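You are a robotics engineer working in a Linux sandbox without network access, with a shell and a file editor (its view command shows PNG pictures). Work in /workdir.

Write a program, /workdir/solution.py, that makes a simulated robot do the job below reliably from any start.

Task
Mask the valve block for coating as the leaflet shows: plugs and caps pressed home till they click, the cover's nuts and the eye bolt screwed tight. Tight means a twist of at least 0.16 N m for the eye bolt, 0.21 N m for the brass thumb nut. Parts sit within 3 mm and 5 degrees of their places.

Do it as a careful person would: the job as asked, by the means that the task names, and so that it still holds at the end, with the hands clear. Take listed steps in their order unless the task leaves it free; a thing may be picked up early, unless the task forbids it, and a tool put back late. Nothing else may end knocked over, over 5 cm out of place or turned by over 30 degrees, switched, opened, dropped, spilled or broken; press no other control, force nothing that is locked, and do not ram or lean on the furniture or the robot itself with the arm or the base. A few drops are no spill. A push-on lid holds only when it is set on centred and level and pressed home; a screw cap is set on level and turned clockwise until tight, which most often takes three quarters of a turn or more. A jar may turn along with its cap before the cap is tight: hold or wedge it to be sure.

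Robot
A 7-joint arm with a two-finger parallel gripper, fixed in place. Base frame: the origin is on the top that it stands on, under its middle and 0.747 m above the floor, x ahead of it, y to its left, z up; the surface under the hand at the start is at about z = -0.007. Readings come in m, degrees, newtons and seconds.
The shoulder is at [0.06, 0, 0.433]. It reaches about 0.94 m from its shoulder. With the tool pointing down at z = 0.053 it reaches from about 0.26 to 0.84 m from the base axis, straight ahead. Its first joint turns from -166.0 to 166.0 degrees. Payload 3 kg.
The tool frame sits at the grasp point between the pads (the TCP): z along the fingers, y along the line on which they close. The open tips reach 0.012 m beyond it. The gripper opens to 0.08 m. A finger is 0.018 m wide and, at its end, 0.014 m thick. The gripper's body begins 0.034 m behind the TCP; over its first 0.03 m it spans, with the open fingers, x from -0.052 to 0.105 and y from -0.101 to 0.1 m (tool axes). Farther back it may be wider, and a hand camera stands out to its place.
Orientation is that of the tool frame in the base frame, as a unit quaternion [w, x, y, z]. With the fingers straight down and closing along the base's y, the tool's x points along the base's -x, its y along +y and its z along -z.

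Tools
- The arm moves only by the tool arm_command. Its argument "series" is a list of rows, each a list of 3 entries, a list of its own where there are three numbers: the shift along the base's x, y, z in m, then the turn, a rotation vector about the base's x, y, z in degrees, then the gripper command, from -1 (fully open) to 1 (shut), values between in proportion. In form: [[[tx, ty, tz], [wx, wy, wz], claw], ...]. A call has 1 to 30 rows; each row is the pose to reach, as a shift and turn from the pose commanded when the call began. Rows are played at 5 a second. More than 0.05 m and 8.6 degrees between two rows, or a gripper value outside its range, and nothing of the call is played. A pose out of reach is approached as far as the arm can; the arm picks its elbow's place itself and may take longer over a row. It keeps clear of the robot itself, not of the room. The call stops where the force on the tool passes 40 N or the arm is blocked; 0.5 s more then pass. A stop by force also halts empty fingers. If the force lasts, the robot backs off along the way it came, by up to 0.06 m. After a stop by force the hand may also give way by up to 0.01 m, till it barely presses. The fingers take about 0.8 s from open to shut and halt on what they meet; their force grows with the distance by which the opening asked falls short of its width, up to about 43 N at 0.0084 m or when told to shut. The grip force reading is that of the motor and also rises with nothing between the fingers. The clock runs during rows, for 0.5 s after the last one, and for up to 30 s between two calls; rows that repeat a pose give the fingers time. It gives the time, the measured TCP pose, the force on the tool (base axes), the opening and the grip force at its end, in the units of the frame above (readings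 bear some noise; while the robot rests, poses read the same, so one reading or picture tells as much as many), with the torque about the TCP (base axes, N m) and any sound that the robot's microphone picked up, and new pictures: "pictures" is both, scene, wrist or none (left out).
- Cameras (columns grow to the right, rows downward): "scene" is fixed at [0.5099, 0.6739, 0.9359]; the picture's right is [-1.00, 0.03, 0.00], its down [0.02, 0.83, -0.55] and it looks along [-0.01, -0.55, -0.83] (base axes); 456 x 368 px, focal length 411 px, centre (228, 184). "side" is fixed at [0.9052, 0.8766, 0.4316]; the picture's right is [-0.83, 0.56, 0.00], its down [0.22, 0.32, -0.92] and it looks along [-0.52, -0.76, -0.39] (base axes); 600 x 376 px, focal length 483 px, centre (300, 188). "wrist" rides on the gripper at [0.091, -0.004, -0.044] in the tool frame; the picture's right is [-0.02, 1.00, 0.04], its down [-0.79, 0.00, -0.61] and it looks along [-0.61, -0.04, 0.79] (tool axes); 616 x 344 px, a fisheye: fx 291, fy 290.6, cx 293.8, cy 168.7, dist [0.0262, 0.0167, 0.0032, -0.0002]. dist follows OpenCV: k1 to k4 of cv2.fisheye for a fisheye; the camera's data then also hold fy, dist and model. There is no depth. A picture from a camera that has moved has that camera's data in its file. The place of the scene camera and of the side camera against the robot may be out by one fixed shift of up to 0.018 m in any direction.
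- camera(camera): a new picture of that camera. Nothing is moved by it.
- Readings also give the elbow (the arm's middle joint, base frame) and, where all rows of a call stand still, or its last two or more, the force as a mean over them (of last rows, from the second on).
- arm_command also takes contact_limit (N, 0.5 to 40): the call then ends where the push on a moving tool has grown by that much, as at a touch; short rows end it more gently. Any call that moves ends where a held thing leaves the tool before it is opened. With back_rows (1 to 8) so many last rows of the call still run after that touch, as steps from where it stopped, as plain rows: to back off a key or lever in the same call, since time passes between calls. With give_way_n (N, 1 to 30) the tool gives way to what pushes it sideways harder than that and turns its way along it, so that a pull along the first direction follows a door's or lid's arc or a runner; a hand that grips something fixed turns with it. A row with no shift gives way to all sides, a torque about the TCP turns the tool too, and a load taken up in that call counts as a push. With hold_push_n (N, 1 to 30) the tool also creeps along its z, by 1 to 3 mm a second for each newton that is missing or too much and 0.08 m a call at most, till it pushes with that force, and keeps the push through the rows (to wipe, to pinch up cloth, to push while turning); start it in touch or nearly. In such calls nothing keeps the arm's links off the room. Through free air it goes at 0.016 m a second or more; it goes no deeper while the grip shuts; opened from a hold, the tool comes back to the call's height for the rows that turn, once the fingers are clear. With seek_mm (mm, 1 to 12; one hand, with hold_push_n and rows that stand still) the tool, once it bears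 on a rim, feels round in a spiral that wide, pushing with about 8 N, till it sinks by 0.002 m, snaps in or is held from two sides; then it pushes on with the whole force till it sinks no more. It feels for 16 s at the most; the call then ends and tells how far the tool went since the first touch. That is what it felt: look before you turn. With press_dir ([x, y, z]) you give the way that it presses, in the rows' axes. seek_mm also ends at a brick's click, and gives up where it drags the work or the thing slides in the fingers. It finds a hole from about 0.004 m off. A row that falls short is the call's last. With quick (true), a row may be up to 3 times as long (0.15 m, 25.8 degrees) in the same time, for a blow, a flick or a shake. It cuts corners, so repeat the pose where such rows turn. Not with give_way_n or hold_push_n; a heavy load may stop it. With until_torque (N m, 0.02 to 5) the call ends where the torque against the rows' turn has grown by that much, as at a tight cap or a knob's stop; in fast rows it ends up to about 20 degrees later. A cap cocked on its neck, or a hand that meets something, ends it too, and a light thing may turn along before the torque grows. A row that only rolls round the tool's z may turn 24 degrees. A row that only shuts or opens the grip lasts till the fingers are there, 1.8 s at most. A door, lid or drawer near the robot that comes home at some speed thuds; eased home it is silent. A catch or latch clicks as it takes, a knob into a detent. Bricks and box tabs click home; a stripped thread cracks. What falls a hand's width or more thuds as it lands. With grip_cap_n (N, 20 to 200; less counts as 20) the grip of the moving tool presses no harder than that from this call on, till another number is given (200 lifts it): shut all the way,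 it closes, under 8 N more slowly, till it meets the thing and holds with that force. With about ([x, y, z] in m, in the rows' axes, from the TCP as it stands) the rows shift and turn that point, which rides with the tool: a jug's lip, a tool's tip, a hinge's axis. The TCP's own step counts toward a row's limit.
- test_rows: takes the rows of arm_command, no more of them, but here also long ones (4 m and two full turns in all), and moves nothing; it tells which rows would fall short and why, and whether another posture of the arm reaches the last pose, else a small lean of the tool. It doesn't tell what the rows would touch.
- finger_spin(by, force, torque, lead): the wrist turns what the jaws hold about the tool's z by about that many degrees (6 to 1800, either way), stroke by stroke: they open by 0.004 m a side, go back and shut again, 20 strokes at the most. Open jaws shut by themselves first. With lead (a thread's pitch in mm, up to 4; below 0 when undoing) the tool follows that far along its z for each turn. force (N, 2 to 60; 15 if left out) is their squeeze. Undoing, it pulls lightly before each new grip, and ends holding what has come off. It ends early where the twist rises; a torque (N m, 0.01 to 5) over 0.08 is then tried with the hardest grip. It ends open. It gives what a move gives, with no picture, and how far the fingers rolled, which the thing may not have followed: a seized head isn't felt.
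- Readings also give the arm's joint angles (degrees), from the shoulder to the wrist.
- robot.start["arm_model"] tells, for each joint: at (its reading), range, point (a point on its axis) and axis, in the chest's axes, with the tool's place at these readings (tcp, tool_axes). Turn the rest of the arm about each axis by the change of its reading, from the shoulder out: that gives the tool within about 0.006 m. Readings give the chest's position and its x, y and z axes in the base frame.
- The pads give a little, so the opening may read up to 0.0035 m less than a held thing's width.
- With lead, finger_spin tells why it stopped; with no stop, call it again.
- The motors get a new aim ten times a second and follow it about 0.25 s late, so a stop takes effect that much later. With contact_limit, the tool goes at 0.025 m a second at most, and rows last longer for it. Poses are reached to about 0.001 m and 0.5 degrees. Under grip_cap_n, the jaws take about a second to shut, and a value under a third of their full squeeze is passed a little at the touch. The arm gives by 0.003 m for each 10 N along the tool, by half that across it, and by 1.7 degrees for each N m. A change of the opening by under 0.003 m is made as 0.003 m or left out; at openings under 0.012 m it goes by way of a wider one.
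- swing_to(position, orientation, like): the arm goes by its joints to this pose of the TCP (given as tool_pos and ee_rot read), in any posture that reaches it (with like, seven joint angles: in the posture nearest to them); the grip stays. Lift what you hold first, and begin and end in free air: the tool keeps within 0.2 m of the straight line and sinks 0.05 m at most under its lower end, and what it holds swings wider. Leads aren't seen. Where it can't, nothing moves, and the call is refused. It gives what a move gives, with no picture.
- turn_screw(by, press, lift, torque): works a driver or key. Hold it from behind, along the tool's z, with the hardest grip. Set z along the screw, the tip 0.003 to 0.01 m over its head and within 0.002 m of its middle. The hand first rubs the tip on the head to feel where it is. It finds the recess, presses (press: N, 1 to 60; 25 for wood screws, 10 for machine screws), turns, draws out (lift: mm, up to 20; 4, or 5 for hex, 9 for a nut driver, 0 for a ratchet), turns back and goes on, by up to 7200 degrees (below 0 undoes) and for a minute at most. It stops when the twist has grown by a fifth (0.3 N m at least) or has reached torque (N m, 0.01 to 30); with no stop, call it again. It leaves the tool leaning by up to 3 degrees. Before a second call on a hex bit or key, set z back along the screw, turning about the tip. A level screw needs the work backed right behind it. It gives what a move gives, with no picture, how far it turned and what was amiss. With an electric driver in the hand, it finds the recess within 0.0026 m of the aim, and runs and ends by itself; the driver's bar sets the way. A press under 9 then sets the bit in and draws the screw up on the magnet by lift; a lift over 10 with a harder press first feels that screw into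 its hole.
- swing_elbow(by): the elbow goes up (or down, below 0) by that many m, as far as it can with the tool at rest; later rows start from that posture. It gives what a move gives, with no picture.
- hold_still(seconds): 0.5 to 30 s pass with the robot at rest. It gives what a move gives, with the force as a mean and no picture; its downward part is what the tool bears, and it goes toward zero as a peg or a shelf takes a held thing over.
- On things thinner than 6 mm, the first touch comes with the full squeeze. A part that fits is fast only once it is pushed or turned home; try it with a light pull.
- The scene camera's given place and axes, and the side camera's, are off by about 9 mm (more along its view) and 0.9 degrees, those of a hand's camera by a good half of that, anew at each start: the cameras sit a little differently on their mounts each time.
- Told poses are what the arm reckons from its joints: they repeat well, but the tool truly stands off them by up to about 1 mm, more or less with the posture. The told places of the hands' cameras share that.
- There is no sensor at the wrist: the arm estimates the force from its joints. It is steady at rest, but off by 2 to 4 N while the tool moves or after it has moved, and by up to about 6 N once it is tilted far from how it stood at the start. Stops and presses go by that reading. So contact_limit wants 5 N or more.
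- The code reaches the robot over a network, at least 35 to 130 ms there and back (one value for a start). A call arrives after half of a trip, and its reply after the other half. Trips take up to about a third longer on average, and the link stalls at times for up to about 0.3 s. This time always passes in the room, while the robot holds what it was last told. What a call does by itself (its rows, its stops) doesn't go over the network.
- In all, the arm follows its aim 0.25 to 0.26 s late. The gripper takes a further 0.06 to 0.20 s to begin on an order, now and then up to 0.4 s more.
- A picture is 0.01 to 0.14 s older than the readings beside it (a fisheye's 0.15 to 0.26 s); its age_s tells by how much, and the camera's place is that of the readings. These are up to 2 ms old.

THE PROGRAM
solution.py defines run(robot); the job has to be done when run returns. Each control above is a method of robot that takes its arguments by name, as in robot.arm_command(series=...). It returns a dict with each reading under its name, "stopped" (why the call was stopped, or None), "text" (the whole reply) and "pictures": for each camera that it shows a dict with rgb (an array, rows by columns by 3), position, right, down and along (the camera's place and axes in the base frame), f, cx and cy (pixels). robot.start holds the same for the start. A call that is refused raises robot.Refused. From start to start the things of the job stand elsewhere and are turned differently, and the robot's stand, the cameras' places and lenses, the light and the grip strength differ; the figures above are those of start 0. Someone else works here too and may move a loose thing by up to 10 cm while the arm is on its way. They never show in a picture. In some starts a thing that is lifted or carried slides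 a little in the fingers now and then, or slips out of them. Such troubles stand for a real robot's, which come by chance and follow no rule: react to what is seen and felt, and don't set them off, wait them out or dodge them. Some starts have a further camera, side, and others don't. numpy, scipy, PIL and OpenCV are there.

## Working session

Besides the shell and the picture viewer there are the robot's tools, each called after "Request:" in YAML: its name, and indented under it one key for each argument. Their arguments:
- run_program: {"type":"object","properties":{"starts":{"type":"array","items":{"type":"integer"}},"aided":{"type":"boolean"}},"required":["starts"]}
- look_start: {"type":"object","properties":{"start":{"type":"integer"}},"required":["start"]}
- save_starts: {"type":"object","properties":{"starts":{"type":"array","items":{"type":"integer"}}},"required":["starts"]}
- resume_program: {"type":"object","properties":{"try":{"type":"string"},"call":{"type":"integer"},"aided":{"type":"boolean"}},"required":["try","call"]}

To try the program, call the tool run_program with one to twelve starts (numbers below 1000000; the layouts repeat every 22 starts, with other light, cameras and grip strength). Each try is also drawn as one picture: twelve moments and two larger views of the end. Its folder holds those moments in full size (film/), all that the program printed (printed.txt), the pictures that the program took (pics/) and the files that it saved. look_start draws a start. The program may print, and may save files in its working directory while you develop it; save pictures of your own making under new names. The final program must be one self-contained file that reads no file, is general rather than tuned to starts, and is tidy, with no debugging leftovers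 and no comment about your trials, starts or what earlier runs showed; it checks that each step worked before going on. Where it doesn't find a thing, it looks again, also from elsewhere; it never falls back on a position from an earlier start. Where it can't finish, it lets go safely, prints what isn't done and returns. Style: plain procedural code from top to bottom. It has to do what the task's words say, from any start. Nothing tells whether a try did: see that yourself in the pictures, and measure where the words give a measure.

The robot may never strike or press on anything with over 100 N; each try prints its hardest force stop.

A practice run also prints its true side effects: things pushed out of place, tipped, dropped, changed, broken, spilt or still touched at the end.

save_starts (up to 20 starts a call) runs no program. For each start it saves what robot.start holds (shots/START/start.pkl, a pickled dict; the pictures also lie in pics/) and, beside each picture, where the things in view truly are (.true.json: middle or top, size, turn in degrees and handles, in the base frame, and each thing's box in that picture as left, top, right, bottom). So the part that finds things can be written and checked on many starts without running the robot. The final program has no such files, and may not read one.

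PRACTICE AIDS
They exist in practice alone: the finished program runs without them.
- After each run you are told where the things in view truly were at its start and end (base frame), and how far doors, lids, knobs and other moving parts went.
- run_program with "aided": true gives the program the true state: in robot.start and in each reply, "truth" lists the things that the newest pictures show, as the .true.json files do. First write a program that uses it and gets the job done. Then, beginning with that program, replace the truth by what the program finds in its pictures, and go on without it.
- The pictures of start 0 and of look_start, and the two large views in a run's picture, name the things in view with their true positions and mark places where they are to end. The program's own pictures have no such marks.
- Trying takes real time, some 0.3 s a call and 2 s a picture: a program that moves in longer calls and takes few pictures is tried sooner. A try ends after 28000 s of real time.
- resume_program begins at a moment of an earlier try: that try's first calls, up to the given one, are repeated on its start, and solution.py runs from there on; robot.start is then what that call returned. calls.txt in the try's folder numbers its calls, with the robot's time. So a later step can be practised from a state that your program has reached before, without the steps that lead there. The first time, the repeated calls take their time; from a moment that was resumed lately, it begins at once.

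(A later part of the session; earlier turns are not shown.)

Request:
save_starts:
  starts: [272,280,279,277,281,259]

```text
shots/272: start.pkl, pics/000_scene.true.json, pics/000_wrist.true.json, pics/000_side.true.json
shots/280: start.pkl, pics/000_scene.true.json, pics/000_wrist.true.json, pics/000_side.true.json
shots/279: start.pkl, pics/000_scene.true.json, pics/000_wrist.true.json, pics/000_side.true.json
shots/277: start.pkl, pics/000_scene.true.json, pics/000_wrist.true.json, pics/000_side.true.json
shots/281: start.pkl, pics/000_scene.true.json, pics/000_wrist.true.json, pics/000_side.true.json
shots/259: start.pkl, pics/000_scene.true.json, pics/000_wrist.true.json, pics/000_side.true.json
```

```bash
cd /workdir && ls src && wc -l src/*.py && cat replay.py
```

```text
a_head.py
b_pictures.py
c_arm.py
d_space.py
e_moves.py
f_block.py
g_around.py
h_parts.py
i_fit.py
j_survey.py
k_grasp.py
l_find.py
lz_draw.py
m_handle.py
n_fasten.py
o_main.py
   124 src/a_head.py
   107 src/b_pictures.py
   118 src/c_arm.py
   160 src/d_space.py
   118 src/e_moves.py
   141 src/f_block.py
   112 src/g_around.py
   202 src/h_parts.py
   170 src/i_fit.py
   158 src/j_survey.py
   224 src/k_grasp.py
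   123 src/l_find.py
   106 src/lz_draw.py
   202 src/m_handle.py
   180 src/n_fasten.py
   103 src/o_main.py
  2348 total
import devlib
from devlib import *
def resurvey(run):
    s=int(run.split('start')[1]); f=f'/workdir/v/sv_{run}.pkl'
    if os.path.exists(f): return Unp(open(f,'rb')).load()
    st=pickle.load(open(f'/workdir/shots/{s}/start.pkl','rb'))
    job=new_job(Record(start=st)); last=[0]
    def fake(job,*a,**k):
        v=view_at(run,last[0]+1); last[0]=v.call; v.T=v.told@job.camera_fix
        blank_hand(v,job.mount@job.camera_fix,.08,5 if job.calibrated else 25); return v
    old=devlib.look_at; devlib.look_at=fake
    survey(job); devlib.look_at=old; job.robot=None
    pickle.dump(job,open(f,'wb')); return job
```

```bash
cd /workdir && cat src/h_parts.py
```

```text
# ---------------------------------------------------------------- the parts

def lathe(*rings):
    """A convex round piece from its rings, each as radius and height in mm."""
    return np.vstack([circle(radius, 24) + UP * height for radius, height in rings]) / 1000


def plug(colour, tip, stem, flange, lying):
    pieces = [lathe((tip, 0), (stem - 0.4, 3), (stem, 12)), lathe((flange, 12), (flange, 15)),
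              lathe((5.5, 15), (5.5, 33))]
    return Record(colour=colour, pieces=pieces, tilts=lying + (0, 180))


def ring_pieces(radius, thickness, height):
    section = circle(thickness, 10) + [radius, 0, 0]
    return [(np.vstack([section @ turn('y', a), section @ turn('y', a + 20)]) + UP * height) / 1000
            for a in range(0, 360, 20)]


# A part's frame has z along its axis as fitted, from its lowest point. It can rest at the given
# tilts of that axis from the upright; it then leans about its x.
KINDS = {
    'red': plug('red', 6.5, 9.3, 12.5, (90, 111, 72)),
    'blue': plug('blue', 4.2, 6.5, 9.5, (102.5, 72)),
    'green': plug('green', 2.2, 4.4, 7.5, (96, 72)),
    'cap': Record(colour='yellow', tilts=(90, 0, 180), pieces=[lathe((7.7, 0), (7.7, 23.3), (6, 25))]),
    'nut': Record(colour='yellow', tilts=(0, 90, 180),
                  pieces=[lathe((8, 0), (8, 5)), lathe((12.6, 5), (12.6, 17))]),
    'eye bolt': Record(colour='grey', tilts=(101,), pieces=[
        lathe((3.4, 0), (3.4, 12)), lathe((9.5, 12), (9.5, 16)), *ring_pieces(12.3, 4.2, 32.5)]),
    'cover': Record(colour='grey', tilts=(0,),
                    pieces=[box_skin(box(pose(), (-0.022, -0.05, 0), (0.022, 0.05, 0.013)), 0.013)]),
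}
HUES = {'red': (1.0, -0.2), 'blue': (-0.42, 0.47), 'green': (-0.54, -0.47), 'yellow': (0.28, -1.08),
        'grey': (0.04, 0.01)}
# The areas in square mm that the parts may show to a camera. From afar, a nut passes for a cap.
AREAS = {'red': (280, 1400), 'blue': (120, 900), 'green': (110, 900), 'cap': (130, 1300),
         'eye bolt': (300, 1600), 'cover': (2200, 6500)}
SURROUND = np.vstack([circle(0.06), circle(0.08)])


def shape(job, kind):
    return [job.size * piece for piece in KINDS[kind].pieces]


def height_of(job, kind):
    return np.vstack(shape(job, kind))[:, 2].max()


def look_alike(a, b):
    return a == b or {a, b} == {'cap', 'nut'}


def is_fitted(job, part):
    return part.seat is not None and part.seat not in job.seats


def part_boxes(job, part):
    if part.T is None:
        reach = 0.056 if part.kind == 'cover' else 0.028 if part.kind == 'eye bolt' else 0.017
        return [box(pose(at=part.at), (-reach, -reach, -0.01), (reach, reach, 0.018))]
    pieces = shape(job, part.kind)
    pieces = pieces[:2] + [np.vstack(pieces[2:])] if len(pieces) > 3 else pieces
    return [box(part.T, piece.min(0), piece.max(0)) for piece in pieces]


def hue_of(log):
    """Red and blue against green."""
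    return log[..., ::2] - log[..., 1:2]


def colour_share(job, hue, colour, ground):
    """About 1 where a hue is that colour's, and 0 or less where it is the ground's or another part's."""
    own = np.array(job.hues[colour])
    others = [ground] + [other for name, other in job.hues.items() if name != colour]
    return np.min([(hue - other) @ (own - other) / length(own - other) ** 2 for other in others], 0)


def learn_ground(job, views):
    """The hues of the bench and of the block in this light."""
    rim = to_base(job.block, circle(1, 60) * [0.19, 0.12, 0] - UP * BLOCK[2])
    top = to_base(job.block, circle(1, 30) * [0.06, 0.05, 0])
    for name, points in (('bench', rim), ('grey', top)):
        seen = [hue_of(sample(view.log, project(view, points)))[sample(view.free, project(view, points)) > 0.99]
                for view in views]
        job.hues[name] = np.median(np.vstack(seen), 0)


def floor_under(job, point):
    """The height of the face that a thing at this point would lie on."""
    for solid in (block_fittings(job)[-1], block_body(job), job.holder):
        if solid and np.all(np.abs(to_local(solid.T, point)[:2]) < solid.half[:2]):
            return solid.T[2, 3] + solid.half[2]
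    return job.bench


def on_block(job, point):
    return bool(np.all(np.abs(to_local(job.block, point)[:2]) < job.size * BLOCK[:2] / 2))


def covered_by(job, view, parts):
    """The pixels that parts cover, with a margin of about 2 mm."""
    margin = 0.002 * np.vstack([circle(1, 6), UP, -UP])[:, None]
    return outline_mask(view, [(to_base(part.T, piece[::2]) + margin).reshape(-1, 3)
                               for part in parts for piece in shape(job, part.kind)
                               if angle_between(view.T[:3, 2], part.at - view.T[:3, 3]) < 70], 1)


def bare_top(job, view, holes):
    """The pixels that show the plain top of the block around the eye bolt's hole, or what lies on it,
    without the holes of the given numbers."""
    strip = box(job.block, job.size * BLOCK * [-0.255, -0.48, 0], job.size * BLOCK * [0.1, 0.48, 0])
    rims = [to_base(job.block, job.size * (circle(radius + 0.0025) + [x, y, 0]))
            for number, (_, x, y, radius) in enumerate(HOLES) if number in holes]
    fitted = covered_by(job, view, [part for part in job.parts if is_fitted(job, part)])
    return hidden_by(view, [strip], 0) & ~outline_mask(view, rims) & ~fitted & (view.free > 0.5)


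def shiny_patches(job, view, bare):
    """The pixels where metal shows on the bare top, which is smooth elsewhere."""
    mm = view.focal[0] / length(1000 * (view.T[:3, 3] - job.block[:3, 3]))

    def mean(image, reach):
        return blurred(image * np.float32(bare), reach * mm) / (blurred(np.float32(bare), reach * mm) + 1e-6)

    light = view.log.mean(-1)
    uneven = bare & (mean(np.minimum(np.abs(mean(light, 0.4) - mean(light, 1.5)) / 0.04, 1), 1.2) > 0.53)
    return bare & grown(grown(uneven, round(2 * mm)) | ~bare, -round(3.2 * mm))


def spot_eye_bolt(job, view):
    """The eye bolt on the block, where its colour does not tell, in a list like that of spot_parts."""
    sight = view.T[:3, 3] - job.block[:3, 3]
    if len(job.seats) != 1 or length(sight) > 0.32 or angle_between(sight, np.array([UP, -view.T[:3, 2]])).max() > 40:
        return []
    patches = shiny_patches(job, view, bare_top(job, view, range(len(HOLES))))
    _, _, stats, middles = cv2.connectedComponentsWithStats(np.uint8(patches))
    largest = np.argmax(np.r_[70, stats[1:, 4] * (1000 * length(sight) / view.focal[0]) ** 2])
    return [('eye bolt', on_level(view, middles[largest], job.block[2, 3] + 0.015))] if largest else []


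def spot_parts(job, view, free):
    """Patches of the parts' colours and sizes in a view: (kind, middle)."""
    hue, found = hue_of(view.log), []
    masks = {colour: colour_share(job, hue, colour, job.hues['bench']) > 0.5 for colour in HUES}
    coloured = masks['red'] | masks['blue'] | masks['green'] | masks['yellow']
    masks['grey'] = grown(grown(masks['grey'] & ~grown(coloured, 2), 2), -2)
    block = hidden_by(view, [block_body(job), *block_fittings(job)], 2)
    ground = (length(hue - job.hues['bench']) < 0.17) | block | hidden_by(view, [job.holder], 2)
    inner = grown(np.pad(free[1:-1, 1:-1], 1), -1)
    free = free & ~covered_by(job, view, [part for part in job.parts if part.seat])
    for colour, mask in masks.items():
        mask = mask & free & ~block if colour == 'grey' else mask & free
        count, labels, stats, middles = cv2.connectedComponentsWithStats(mask.astype(np.uint8))
        cut = np.bincount(labels[~inner], minlength=count)
        compact = length(stats[:, 2:4]) ** 2 < 9 * stats[:, 4]
        for i in np.flatnonzero((stats[:, 4] > 20) & (cut < 4) & compact):
            for level in (job.block[2, 3], job.holder.T[2, 3] + job.holder.half[2], job.bench):
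                at = on_level(view, middles[i], level + 0.01)
                if floor_under(job, at) >= level - 1e-6:
                    break
            area = stats[i, 4] * (1000 * length(view.T[:3, 3] - at) / view.focal[0] / job.size) ** 2
            kinds = [kind for kind, (least, most) in AREAS.items()
                     if KINDS[kind].colour == colour and least < area < most]
            if kinds and well_seen(view, at):
                around = sample(np.float32(np.dstack([ground & free, free])), project(view, at + SURROUND))
                if around[:, 0].sum() > 0.6 * around[:, 1].sum():
                    found.append((kinds[0], at))
    return found


def well_seen(view, point):
    sight = view.T[:3, 3] - point
    return length(sight) < 0.72 and angle_between(sight, UP) < 58 and length(point[:2]) < 1.02


def update_parts(job, view):
    """Notes where a view shows loose parts, and forgets those that it shows to be gone.
    A part's `spread` is the widest angle between the sights that put it at the same place."""
    free = (view.free > 0.5) & ~hidden_by(view, [job.leaflet, *STAND[:3]], 3)
    unseen, eye = [part for part in job.parts if not part.seat], view.T[:3, 3]
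    for kind, at in spot_parts(job, view, free) + spot_eye_bolt(job, view):
        alike = [part for part in unseen if length((part.at - at)[:2]) < 0.022 and look_alike(part.kind, kind)]
        if alike:
            part = min(alike, key=lambda other: length(other.at - at))
            unseen = [other for other in unseen if other is not part]
            if part.T is None or length((part.at - at)[:2]) > 0.012:
                part.at, part.T = (part.at + at) / 2, None
            part.trust = min(part.trust + 1, 4)
            part.spread = max(part.spread, angle_between(eye - at, part.first_sight))
        else:
            job.parts.append(Record(kind=kind, at=at, T=None, seat=None, trust=1, first_sight=eye - at, spread=0,
                                    is_rough=False, misses=0, failures=0, turned=0))
    screens = [block_body(job), job.holder]
    for part in unseen:
        reach = 0.06 if part.kind == 'cover' else 0.03
        whole = sample(np.float32(free), project(view, part.at + circle(reach, 12))).min() > 0.99
        if whole and well_seen(view, part.at) and in_sight(eye, part.at, screens):
            part.trust -= 1
    job.parts = [part for part in job.parts if part.trust > 0]
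```

```bash
cd /workdir && cat src/a_head.py src/b_pictures.py src/i_fit.py
```

```text
"""Mask the valve block: plugs, stud caps, flange cover, thumb nuts and eye bolt.

Lengths are in metres and angles in degrees. A pose is a 4 x 4 matrix in the base frame.
All that is known of the robot and the bench is kept in one record, `job`.
"""
from itertools import islice, product

import cv2
import numpy as np
from scipy import ndimage
from scipy.optimize import least_squares, minimize
from scipy.sparse.csgraph import dijkstra
from scipy.spatial import ConvexHull
from scipy.spatial.transform import Rotation

UP = np.array([0.0, 0.0, 1.0])


class Record:
    """Named values that belong together."""

    def __init__(self, **values):
        vars(self).update(values)


class Trouble(Exception):
    """A step did not work out; the text tells what was seen or felt."""


class GiveUp(Exception):
    """Further tries would be pointless or unsafe."""


# ---------------------------------------------------------------- geometry

def unit(v):
    v = np.asarray(v, float)
    return v / (np.linalg.norm(v, axis=-1, keepdims=True) + 1e-12)


def length(v):
    return np.linalg.norm(v, axis=-1)


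def angle_between(a, b):
    return np.degrees(np.arccos(np.clip(np.sum(unit(a) * unit(b), -1), -1, 1)))


def bearing(v):
    return np.degrees(np.arctan2(v[1], v[0]))


def wrapped(angle, period=360):
    return (angle + period / 2) % period - period / 2


def turn(axis, angle):
    """Rotation matrices about the axis 'x', 'y' or 'z'; the angle may be an array."""
    i = 'xyz'.index(axis)
    j, k = (i + 1) % 3, (i + 2) % 3
    c, s = np.cos(np.radians(angle)), np.sin(np.radians(angle))
    R = np.zeros(np.shape(angle) + (3, 3))
    R[..., i, i], R[..., j, j], R[..., k, k], R[..., k, j], R[..., j, k] = 1, c, c, s, -s
    return R


def turn_by(vector):
    return Rotation.from_rotvec(vector, degrees=True).as_matrix()


def turn_vector(R):
    return Rotation.from_matrix(R).as_rotvec(degrees=True)


def turn_onto(a, b):
    """The shortest rotation that takes direction a to direction b."""
    return turn_by(unit(np.cross(a, b)) * angle_between(a, b))


def pose(R=np.eye(3), at=(0, 0, 0)):
    T = np.zeros(np.broadcast_shapes(np.shape(R)[:-2], np.shape(at)[:-1]) + (4, 4))
    T[..., :3, :3], T[..., :3, 3], T[..., 3, 3] = R, at, 1
    return T


def shifted(T, by):
    return pose(T[..., :3, :3], T[..., :3, 3] + by)


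def inverse(T):
    return np.linalg.inv(T)


def to_base(T, points):
    return np.asarray(points) @ T[:3, :3].T + T[:3, 3]


def to_local(T, points):
    return (np.asarray(points) - T[:3, 3]) @ T[:3, :3]


def box(T, low, high):
    """A box between two corners that are given in the frame T."""
    low, high = np.array(low, float), np.array(high, float)
    return Record(T=pose(T[:3, :3], to_base(T, (low + high) / 2)), half=np.abs(high - low) / 2)


def box_distance(solid, points):
    d = np.abs(to_local(solid.T, points)) - solid.half
    return length(np.maximum(d, 0)) + np.minimum(d.max(-1), 0)


def box_skin(solid, step):
    """Points on the faces of a box, at most `step` apart."""
    ticks = [np.linspace(-1, 1, int(np.ceil(2 * h / step)) + 1) for h in solid.half]
    grid = np.stack(np.meshgrid(*ticks), -1).reshape(-1, 3)
    return to_base(solid.T, grid[np.abs(grid).max(1) == 1] * solid.half)


def tool_turn(heading, pitch=0.0, lean=0.0):
    """Tool axes. The hand camera faces `heading`; a positive pitch swings the fingers that way."""
    return turn('z', heading) @ turn('x', lean) @ turn('y', 180.0 - np.asarray(pitch))


# ---------------------------------------------------------------- pictures

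def make_view(picture):
    """A picture with its lens data; `told` is the camera pose as given and `T` as corrected."""
    axes = np.stack([picture['right'], picture['down'], picture['along']], 1)
    told = pose(Rotation.from_matrix(axes).as_matrix(), picture['position'])
    rgb = np.asarray(picture['rgb'], np.float32)
    return Record(rgb=rgb, log=np.log(cv2.GaussianBlur(rgb, (0, 0), 0.6) + 8), told=told, T=told,
                  focal=np.array([picture['f'], picture.get('fy', picture['f'])]),
                  centre=np.array([picture['cx'], picture['cy']]) - 0.5,
                  fisheye=picture['dist'] if picture.get('model') == 'fisheye' else None,
                  free=np.ones(rgb.shape[:2], np.float32), holes=[], pixels=np.zeros((0, 2)))


def lens_radius(view, off_axis):
    if view.fisheye is None:
        return np.tan(np.minimum(off_axis, 1.5))
    return off_axis * np.polyval(np.r_[view.fisheye[::-1], 1], np.minimum(off_axis, 1.5) ** 2)


def project(view, points):
    """The pixels (column, row) at which points of the base frame are seen."""
    c = to_local(view.T, points)
    across = length(c[..., :2]) + 1e-12
    gain = lens_radius(view, np.arctan2(across, c[..., 2])) / across
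    return view.centre + view.focal * c[..., :2] * gain[..., None]


def rays(view, pixels):
    """The directions in the base frame along which pixels look."""
    flat = (np.asarray(pixels, float) - view.centre) / view.focal
    table = np.linspace(0, 1.5, 1500)
    off_axis = np.interp(length(flat), lens_radius(view, table), table)[..., None]
    return np.concatenate([unit(flat) * np.sin(off_axis), np.cos(off_axis)], -1) @ view.T[:3, :3].T


def on_level(view, pixels, z):
    """Where the rays of pixels meet the level plane at height z."""
    d = rays(view, pixels)
    return view.T[:3, 3] + d * (z - view.T[2, 3]) / np.minimum(d[..., 2:], -1e-3)


def sample(image, pixels):
    """Interpolated values of an image at pixels; zero outside it."""
    flat = np.asarray(pixels, np.float32).reshape(-1, 2)
    table = np.pad(flat, ((0, -len(flat) % 256 + 256), (0, 0))).reshape(-1, 256, 2)
    values = cv2.remap(image, table, None, cv2.INTER_LINEAR)
    return values.reshape((-1,) + image.shape[2:])[:len(flat)].reshape(np.shape(pixels)[:-1] + image.shape[2:])


def outline_mask(view, clouds, grow=0):
    """The pixels that convex bodies cover, each given as a cloud of points."""
    mask = np.zeros(view.rgb.shape[:2], np.uint8)
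    for cloud in clouds:
        pixels = np.clip(project(view, cloud), -2000, 2000)
        cv2.fillConvexPoly(mask, cv2.convexHull(np.round(pixels * 8).astype(np.int32)), 1, shift=3)
    return grown(mask, grow)


def grown(mask, by):
    disc = cv2.getStructuringElement(cv2.MORPH_ELLIPSE, (2 * abs(by) + 1,) * 2)
    return (cv2.dilate if by > 0 else cv2.erode)(mask.astype(np.uint8), disc) > 0


def blank_hand(view, mount, opening, margin):
    """Marks what the hand hides from its own camera, and the dark corners of the lens."""
    tool = view.T @ inverse(mount)
    clouds = [(box_skin(solid, 0.02) + [0, opening / 2, 0]) * [1, side, 1]
              for solid in FINGER for side in (1, -1)]
    clouds += [np.vstack(clouds[i:i + 3:2]) for i in (2, 3)]
    clouds += [box_skin(box(pose(), (-0.02, y, -0.06), (0.02, y + 0.021, -0.034)), 0.05)
               for y in np.arange(-0.104, 0.1, 0.021)]
    columns, rows = np.meshgrid(np.arange(view.rgb.shape[1]), np.arange(view.rgb.shape[0]))
    outer = length((np.stack([columns, rows], -1) - view.centre) / view.focal) > 0.98
    hidden = outline_mask(view, [to_base(tool, cloud) for cloud in clouds], margin)
    view.free = (~hidden & ~outer).astype(np.float32)


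def level_grid(middle, reach, step):
    """A square of points around `middle`; its columns run along x and its rows along y."""
    ticks = np.arange(-round(reach / step), round(reach / step) + 1) * step
    x, y = np.meshgrid(ticks, ticks)
    return np.stack([x, y, 0 * x], -1) + middle


def from_above(view, grid):
    """The picture laid onto a level grid (log colours), and how well each point of it is seen."""
    pixels = project(view, grid)
    sight = view.T[:3, 3] - grid
    weight = grown(sample(view.free, pixels) > 0.99, -2) * (sight[..., 2] / length(sight) ** 2) ** 2
    return sample(view.log, pixels), weight.astype(np.float32)


def blurred(image, sigma):
    return cv2.GaussianBlur(image, (0, 0), sigma)


def tint(log):
    """Colour without brightness."""
    return log - log.mean(-1, keepdims=True)


def circle(radius, count=32):
    angles = np.linspace(0, 2 * np.pi, count, endpoint=False)
    return radius * np.stack([np.cos(angles), np.sin(angles), 0 * angles], -1)


# ---------------------------------------------------------------- a part's pose from its outline

def close_up(view, middle, reach, half=110):
    """The part of a view around a point, as a camera without distortion would take it."""
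    sight = middle - view.T[:3, 3]
    crop = Record(T=pose(turn_onto(view.T[:3, 2], sight) @ view.T[:3, :3], view.T[:3, 3]), fisheye=None,
                  focal=np.full(2, half * length(sight) / reach), centre=np.full(2, half - 0.5))
    pixels = np.stack(np.meshgrid(np.arange(2 * half), np.arange(2 * half)), -1)
    source = project(view, view.T[:3, 3] + rays(crop, pixels))
    crop.rgb, crop.log = sample(view.rgb, source), sample(view.log, source)
    crop.free = sample(view.free, source) > 0.99
    return crop


def screened_by(crop, solid):
    """The pixels of a close-up that a box covers, also where it reaches past the camera."""
    skin = box_skin(solid, 0.02)
    ahead = skin[angle_between(skin - crop.T[:3, 3], crop.T[:3, 2]) < 70]
    return outline_mask(crop, [ahead] if len(ahead) else [], 2)


def part_crop(job, view, kind, middle):
    """A close-up with a vote for each pixel: 1 where it shows such a part, -1 where it does not,
    and 0 where it is hidden or may show a neighbour of the same colour."""
    colour = KINDS[kind].colour
    crop = close_up(view, middle, {'cover': 0.085, 'eye bolt': 0.045}.get(kind, 0.033))
    grey_on_grey = kind == 'eye bolt' and on_block(job, middle)
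    for solid in [job.holder] if grey_on_grey else [job.holder, block_body(job)]:
        sides = np.trunc(np.clip(to_local(solid.T, [middle, view.T[:3, 3]]) / solid.half, -1, 1))
        if sides[0].any() and (colour == 'grey' or not np.any(sides[0] * sides[1] > 0)):
            crop.free &= ~screened_by(crop, solid)
    crop.free &= ~covered_by(job, crop, [part for part in job.parts if is_fitted(job, part) and part.kind != 'cover'])
    others = hidden_by(crop, [solid for part in job.parts if KINDS[part.kind].colour == colour != 'grey'
                              and 0.025 < length(part.at - middle) < 0.15 for solid in part_boxes(job, part)], 1)
    share, clear = np.zeros(crop.free.shape), crop.free & ~others
    if grey_on_grey:
        crop.free = bare_top(job, crop, [*job.filled, *sight_holes(job, view, 0.002, job.block)[0]])
        share = shiny_patches(job, crop, crop.free)
    elif clear.mean() > 0.1:
        share = grey_share(job, crop, kind) if colour == 'grey' else coloured_share(job, crop, colour, clear)
    crop.votes = np.float32(np.clip((share - 0.42) * 6, -1, ~others) * crop.free)
    return crop


def coloured_share(job, crop, colour, clear):
    """How much of a colour each pixel has, measured against the strongest of it among the clear pixels."""
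    hue, bench = hue_of(crop.log), job.hues['bench']
    own = job.hues[colour] - bench
    shares = [colour_share(job, hue, colour, bench), (hue - bench) @ own / (own @ own)]
    return np.min([share / np.clip(np.percentile(share[clear], 97), 0.8, 2.5) for share in shares], 0)


def grey_share(job, crop, kind):
    """How much each pixel differs from the ground around it, towards grey or, for metal, in light."""
    hue, light = hue_of(crop.log), crop.log.mean(-1)
    ground = np.median(hue[crop.free], 0)
    share = colour_share(job, hue, 'grey', ground)
    share /= np.clip(np.percentile(share[crop.free], 97 if kind == 'eye bolt' else 92), 0.6, 2)
    if kind == 'eye bolt':
        share += 0.5 * np.clip(light - np.median(light[crop.free]), -1, 0.6)
    return share


def silhouette(crop, pieces, T):
    local = to_local(crop.T, to_base(T, np.vstack(pieces)))
    pixels = np.round(16 * (crop.centre + crop.focal * local[:, :2] / local[:, 2:])).astype(np.int32)
    mask = np.zeros(crop.free.shape, np.uint8)
    for corners in np.split(pixels, np.cumsum([len(piece) for piece in pieces])[:-1]):
        cv2.fillConvexPoly(mask, cv2.convexHull(corners), 1, shift=4)
    return mask


def overlap(crops, pieces, T):
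    """How well the outline at a pose agrees with the votes, from 0 to 1."""
    common, joint = 0, 1.0
    for crop in crops:
        mask = silhouette(crop, pieces, T)
        yes, no = np.array(cv2.mean(crop.split_votes, mask)[:2]) * cv2.countNonZero(mask)
        common, joint = common + yes, joint + crop.all_for + no
    return common / joint


def keep_patch(crop, middle):
    """Drops the votes for all but the large patch nearest to a point; gives that patch's middle pixel."""
    _, labels, stats, middles = cv2.connectedComponentsWithStats(np.uint8(grown(crop.votes > 0, 3)))
    away = length(middles - project(crop, middle))
    best = np.argmax(np.r_[0.1, stats[1:, 4] / (1 + (away[1:] / 40) ** 2)])
    crop.votes[(labels != best) & (crop.votes > 0)] = 0
    crop.split_votes = np.dstack([np.maximum(crop.votes, 0), np.maximum(-crop.votes, 0)])
    crop.all_for = crop.split_votes[..., 0].sum()
    return middles[best]


def resting_pose(job, kind, x, y, yaw, tilt, floor):
    """The pose of a part that rests on a floor with its middle over x, y."""
    R = turn('z', yaw) @ turn('x', tilt)
    middle = R[:, 2] * height_of(job, kind) / 2
    return pose(R, (x - middle[0], y - middle[1], floor - (np.vstack(shape(job, kind)) @ R[2]).min()))


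def middle_of(job, kind, T):
    return to_base(T, UP * height_of(job, kind) / 2)


def fit_standing(job, crops, seat):
    """The overlap and the pose of a part that stands in a seat. The eye bolt also shows its turn,
    and it has play where it is parked."""
    def placed(x, y, yaw):
        return seat_pose(job, seat) @ pose(turn('z', yaw), np.clip((x, y, 0), -play, play))

    play = 0.003 if seat is PARKING else 0
    showing = [np.maximum(piece, [-1, -1, -job.size * seat.at[2]]) for piece in shape(job, seat.kind)]
    yaws = range(0, 180, 30 if seat.kind == 'eye bolt' else 180)
    found, score = max((polish(lambda p: overlap(crops, showing, placed(*p)), [0, 0, yaw], [0.001, 0.001, 8], 40)
                        for yaw in yaws), key=lambda fit: fit[1])
    return score + 0.04, placed(*found)


def fit_resting(job, views, kind, near):
    """The ways in which a part may rest near a point, or stand in an open seat: a list of (overlap, pose)."""
    pieces, floor = shape(job, kind), floor_under(job, near)
    crops = [part_crop(job, view, kind, near) for view in views]
    pixels = [keep_patch(crop, near) for crop in crops]
    seen = on_level(crops[0], pixels[0], floor + 0.009)
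    starts = []
    for tilt in KINDS[kind].tilts:
        span = 180 if kind == 'cover' else 360 if tilt % 180 else 1
        turns = []
        for yaw in range(0, span, 10):
            T = resting_pose(job, kind, seen[0], seen[1], yaw, tilt, floor)
            rows, columns = np.nonzero(silhouette(crops[0], pieces, T))
            if len(rows):
                x, y, _ = 2 * seen - on_level(crops[0], [columns.mean(), rows.mean()], seen[2])
                turns.append((overlap(crops, pieces, resting_pose(job, kind, x, y, yaw, tilt, floor)), x, y, yaw, tilt))
        turns.sort(reverse=True)
        starts += turns[:1] + [other for other in turns if abs(wrapped(other[3] - turns[0][3])) > 120][:1]
    fits = []
    for _, x, y, yaw, tilt in sorted(starts, reverse=True)[:4]:
        found, score = polish(lambda p: overlap(crops, pieces, resting_pose(job, kind, *p, tilt, floor)),
                              [x, y, yaw], [0.001, 0.001, 5], 90)
        fits.append((score, resting_pose(job, kind, *found, tilt, floor)))
    fits += [fit_standing(job, crops, seat) for seat in job.seats + [PARKING]
             if seat.kind == kind and length((seat_pose(job, seat)[:3, 3] - near)[:2]) < 0.015]
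    return fits or [(0, pose(at=near))]


def outline_match(crop, mask):
    """The share of a mask's outline along which a close-up shows an edge."""
    my, mx = np.gradient(blurred(np.float32(mask), 1))
    rim = (np.hypot(mx, my) > 0.2) & crop.free
    nx, ny = unit(np.c_[mx[rim], my[rim]]).T[..., None]
    gy, gx = (slope[rim] for slope in np.gradient(blurred(crop.log, 1.5), axis=(0, 1)))
    across, along = length(gx * nx + gy * ny) ** 2, length(gx * ny - gy * nx) ** 2
    return np.sum(across / (across + 3 * along + 0.03 ** 2)) / (len(across) + 10)


def refit(job, view, kind, placed, steps):
    """The best overlap and its three values p, for a part that is at about placed(p = 0).
    The overlap is None where most of the part is hidden."""
    middle, pieces = middle_of(job, kind, placed(np.zeros(3))), shape(job, kind)
    crop = part_crop(job, view, kind, middle)
    expected = silhouette(crop, pieces, placed(np.zeros(3))) > 0
    if np.mean(crop.free[expected]) < 0.5 or not in_sight(view.T[:3, 3], middle, [padded(STAND[0], 0.003)]):
        return None, np.zeros(3)
    crop.votes = np.minimum(crop.votes, grown(expected, 20))
    keep_patch(crop, middle)
    found, score = polish(lambda p: overlap([crop], pieces, placed(p)), np.zeros(3), steps, 90)
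    return score, found
```

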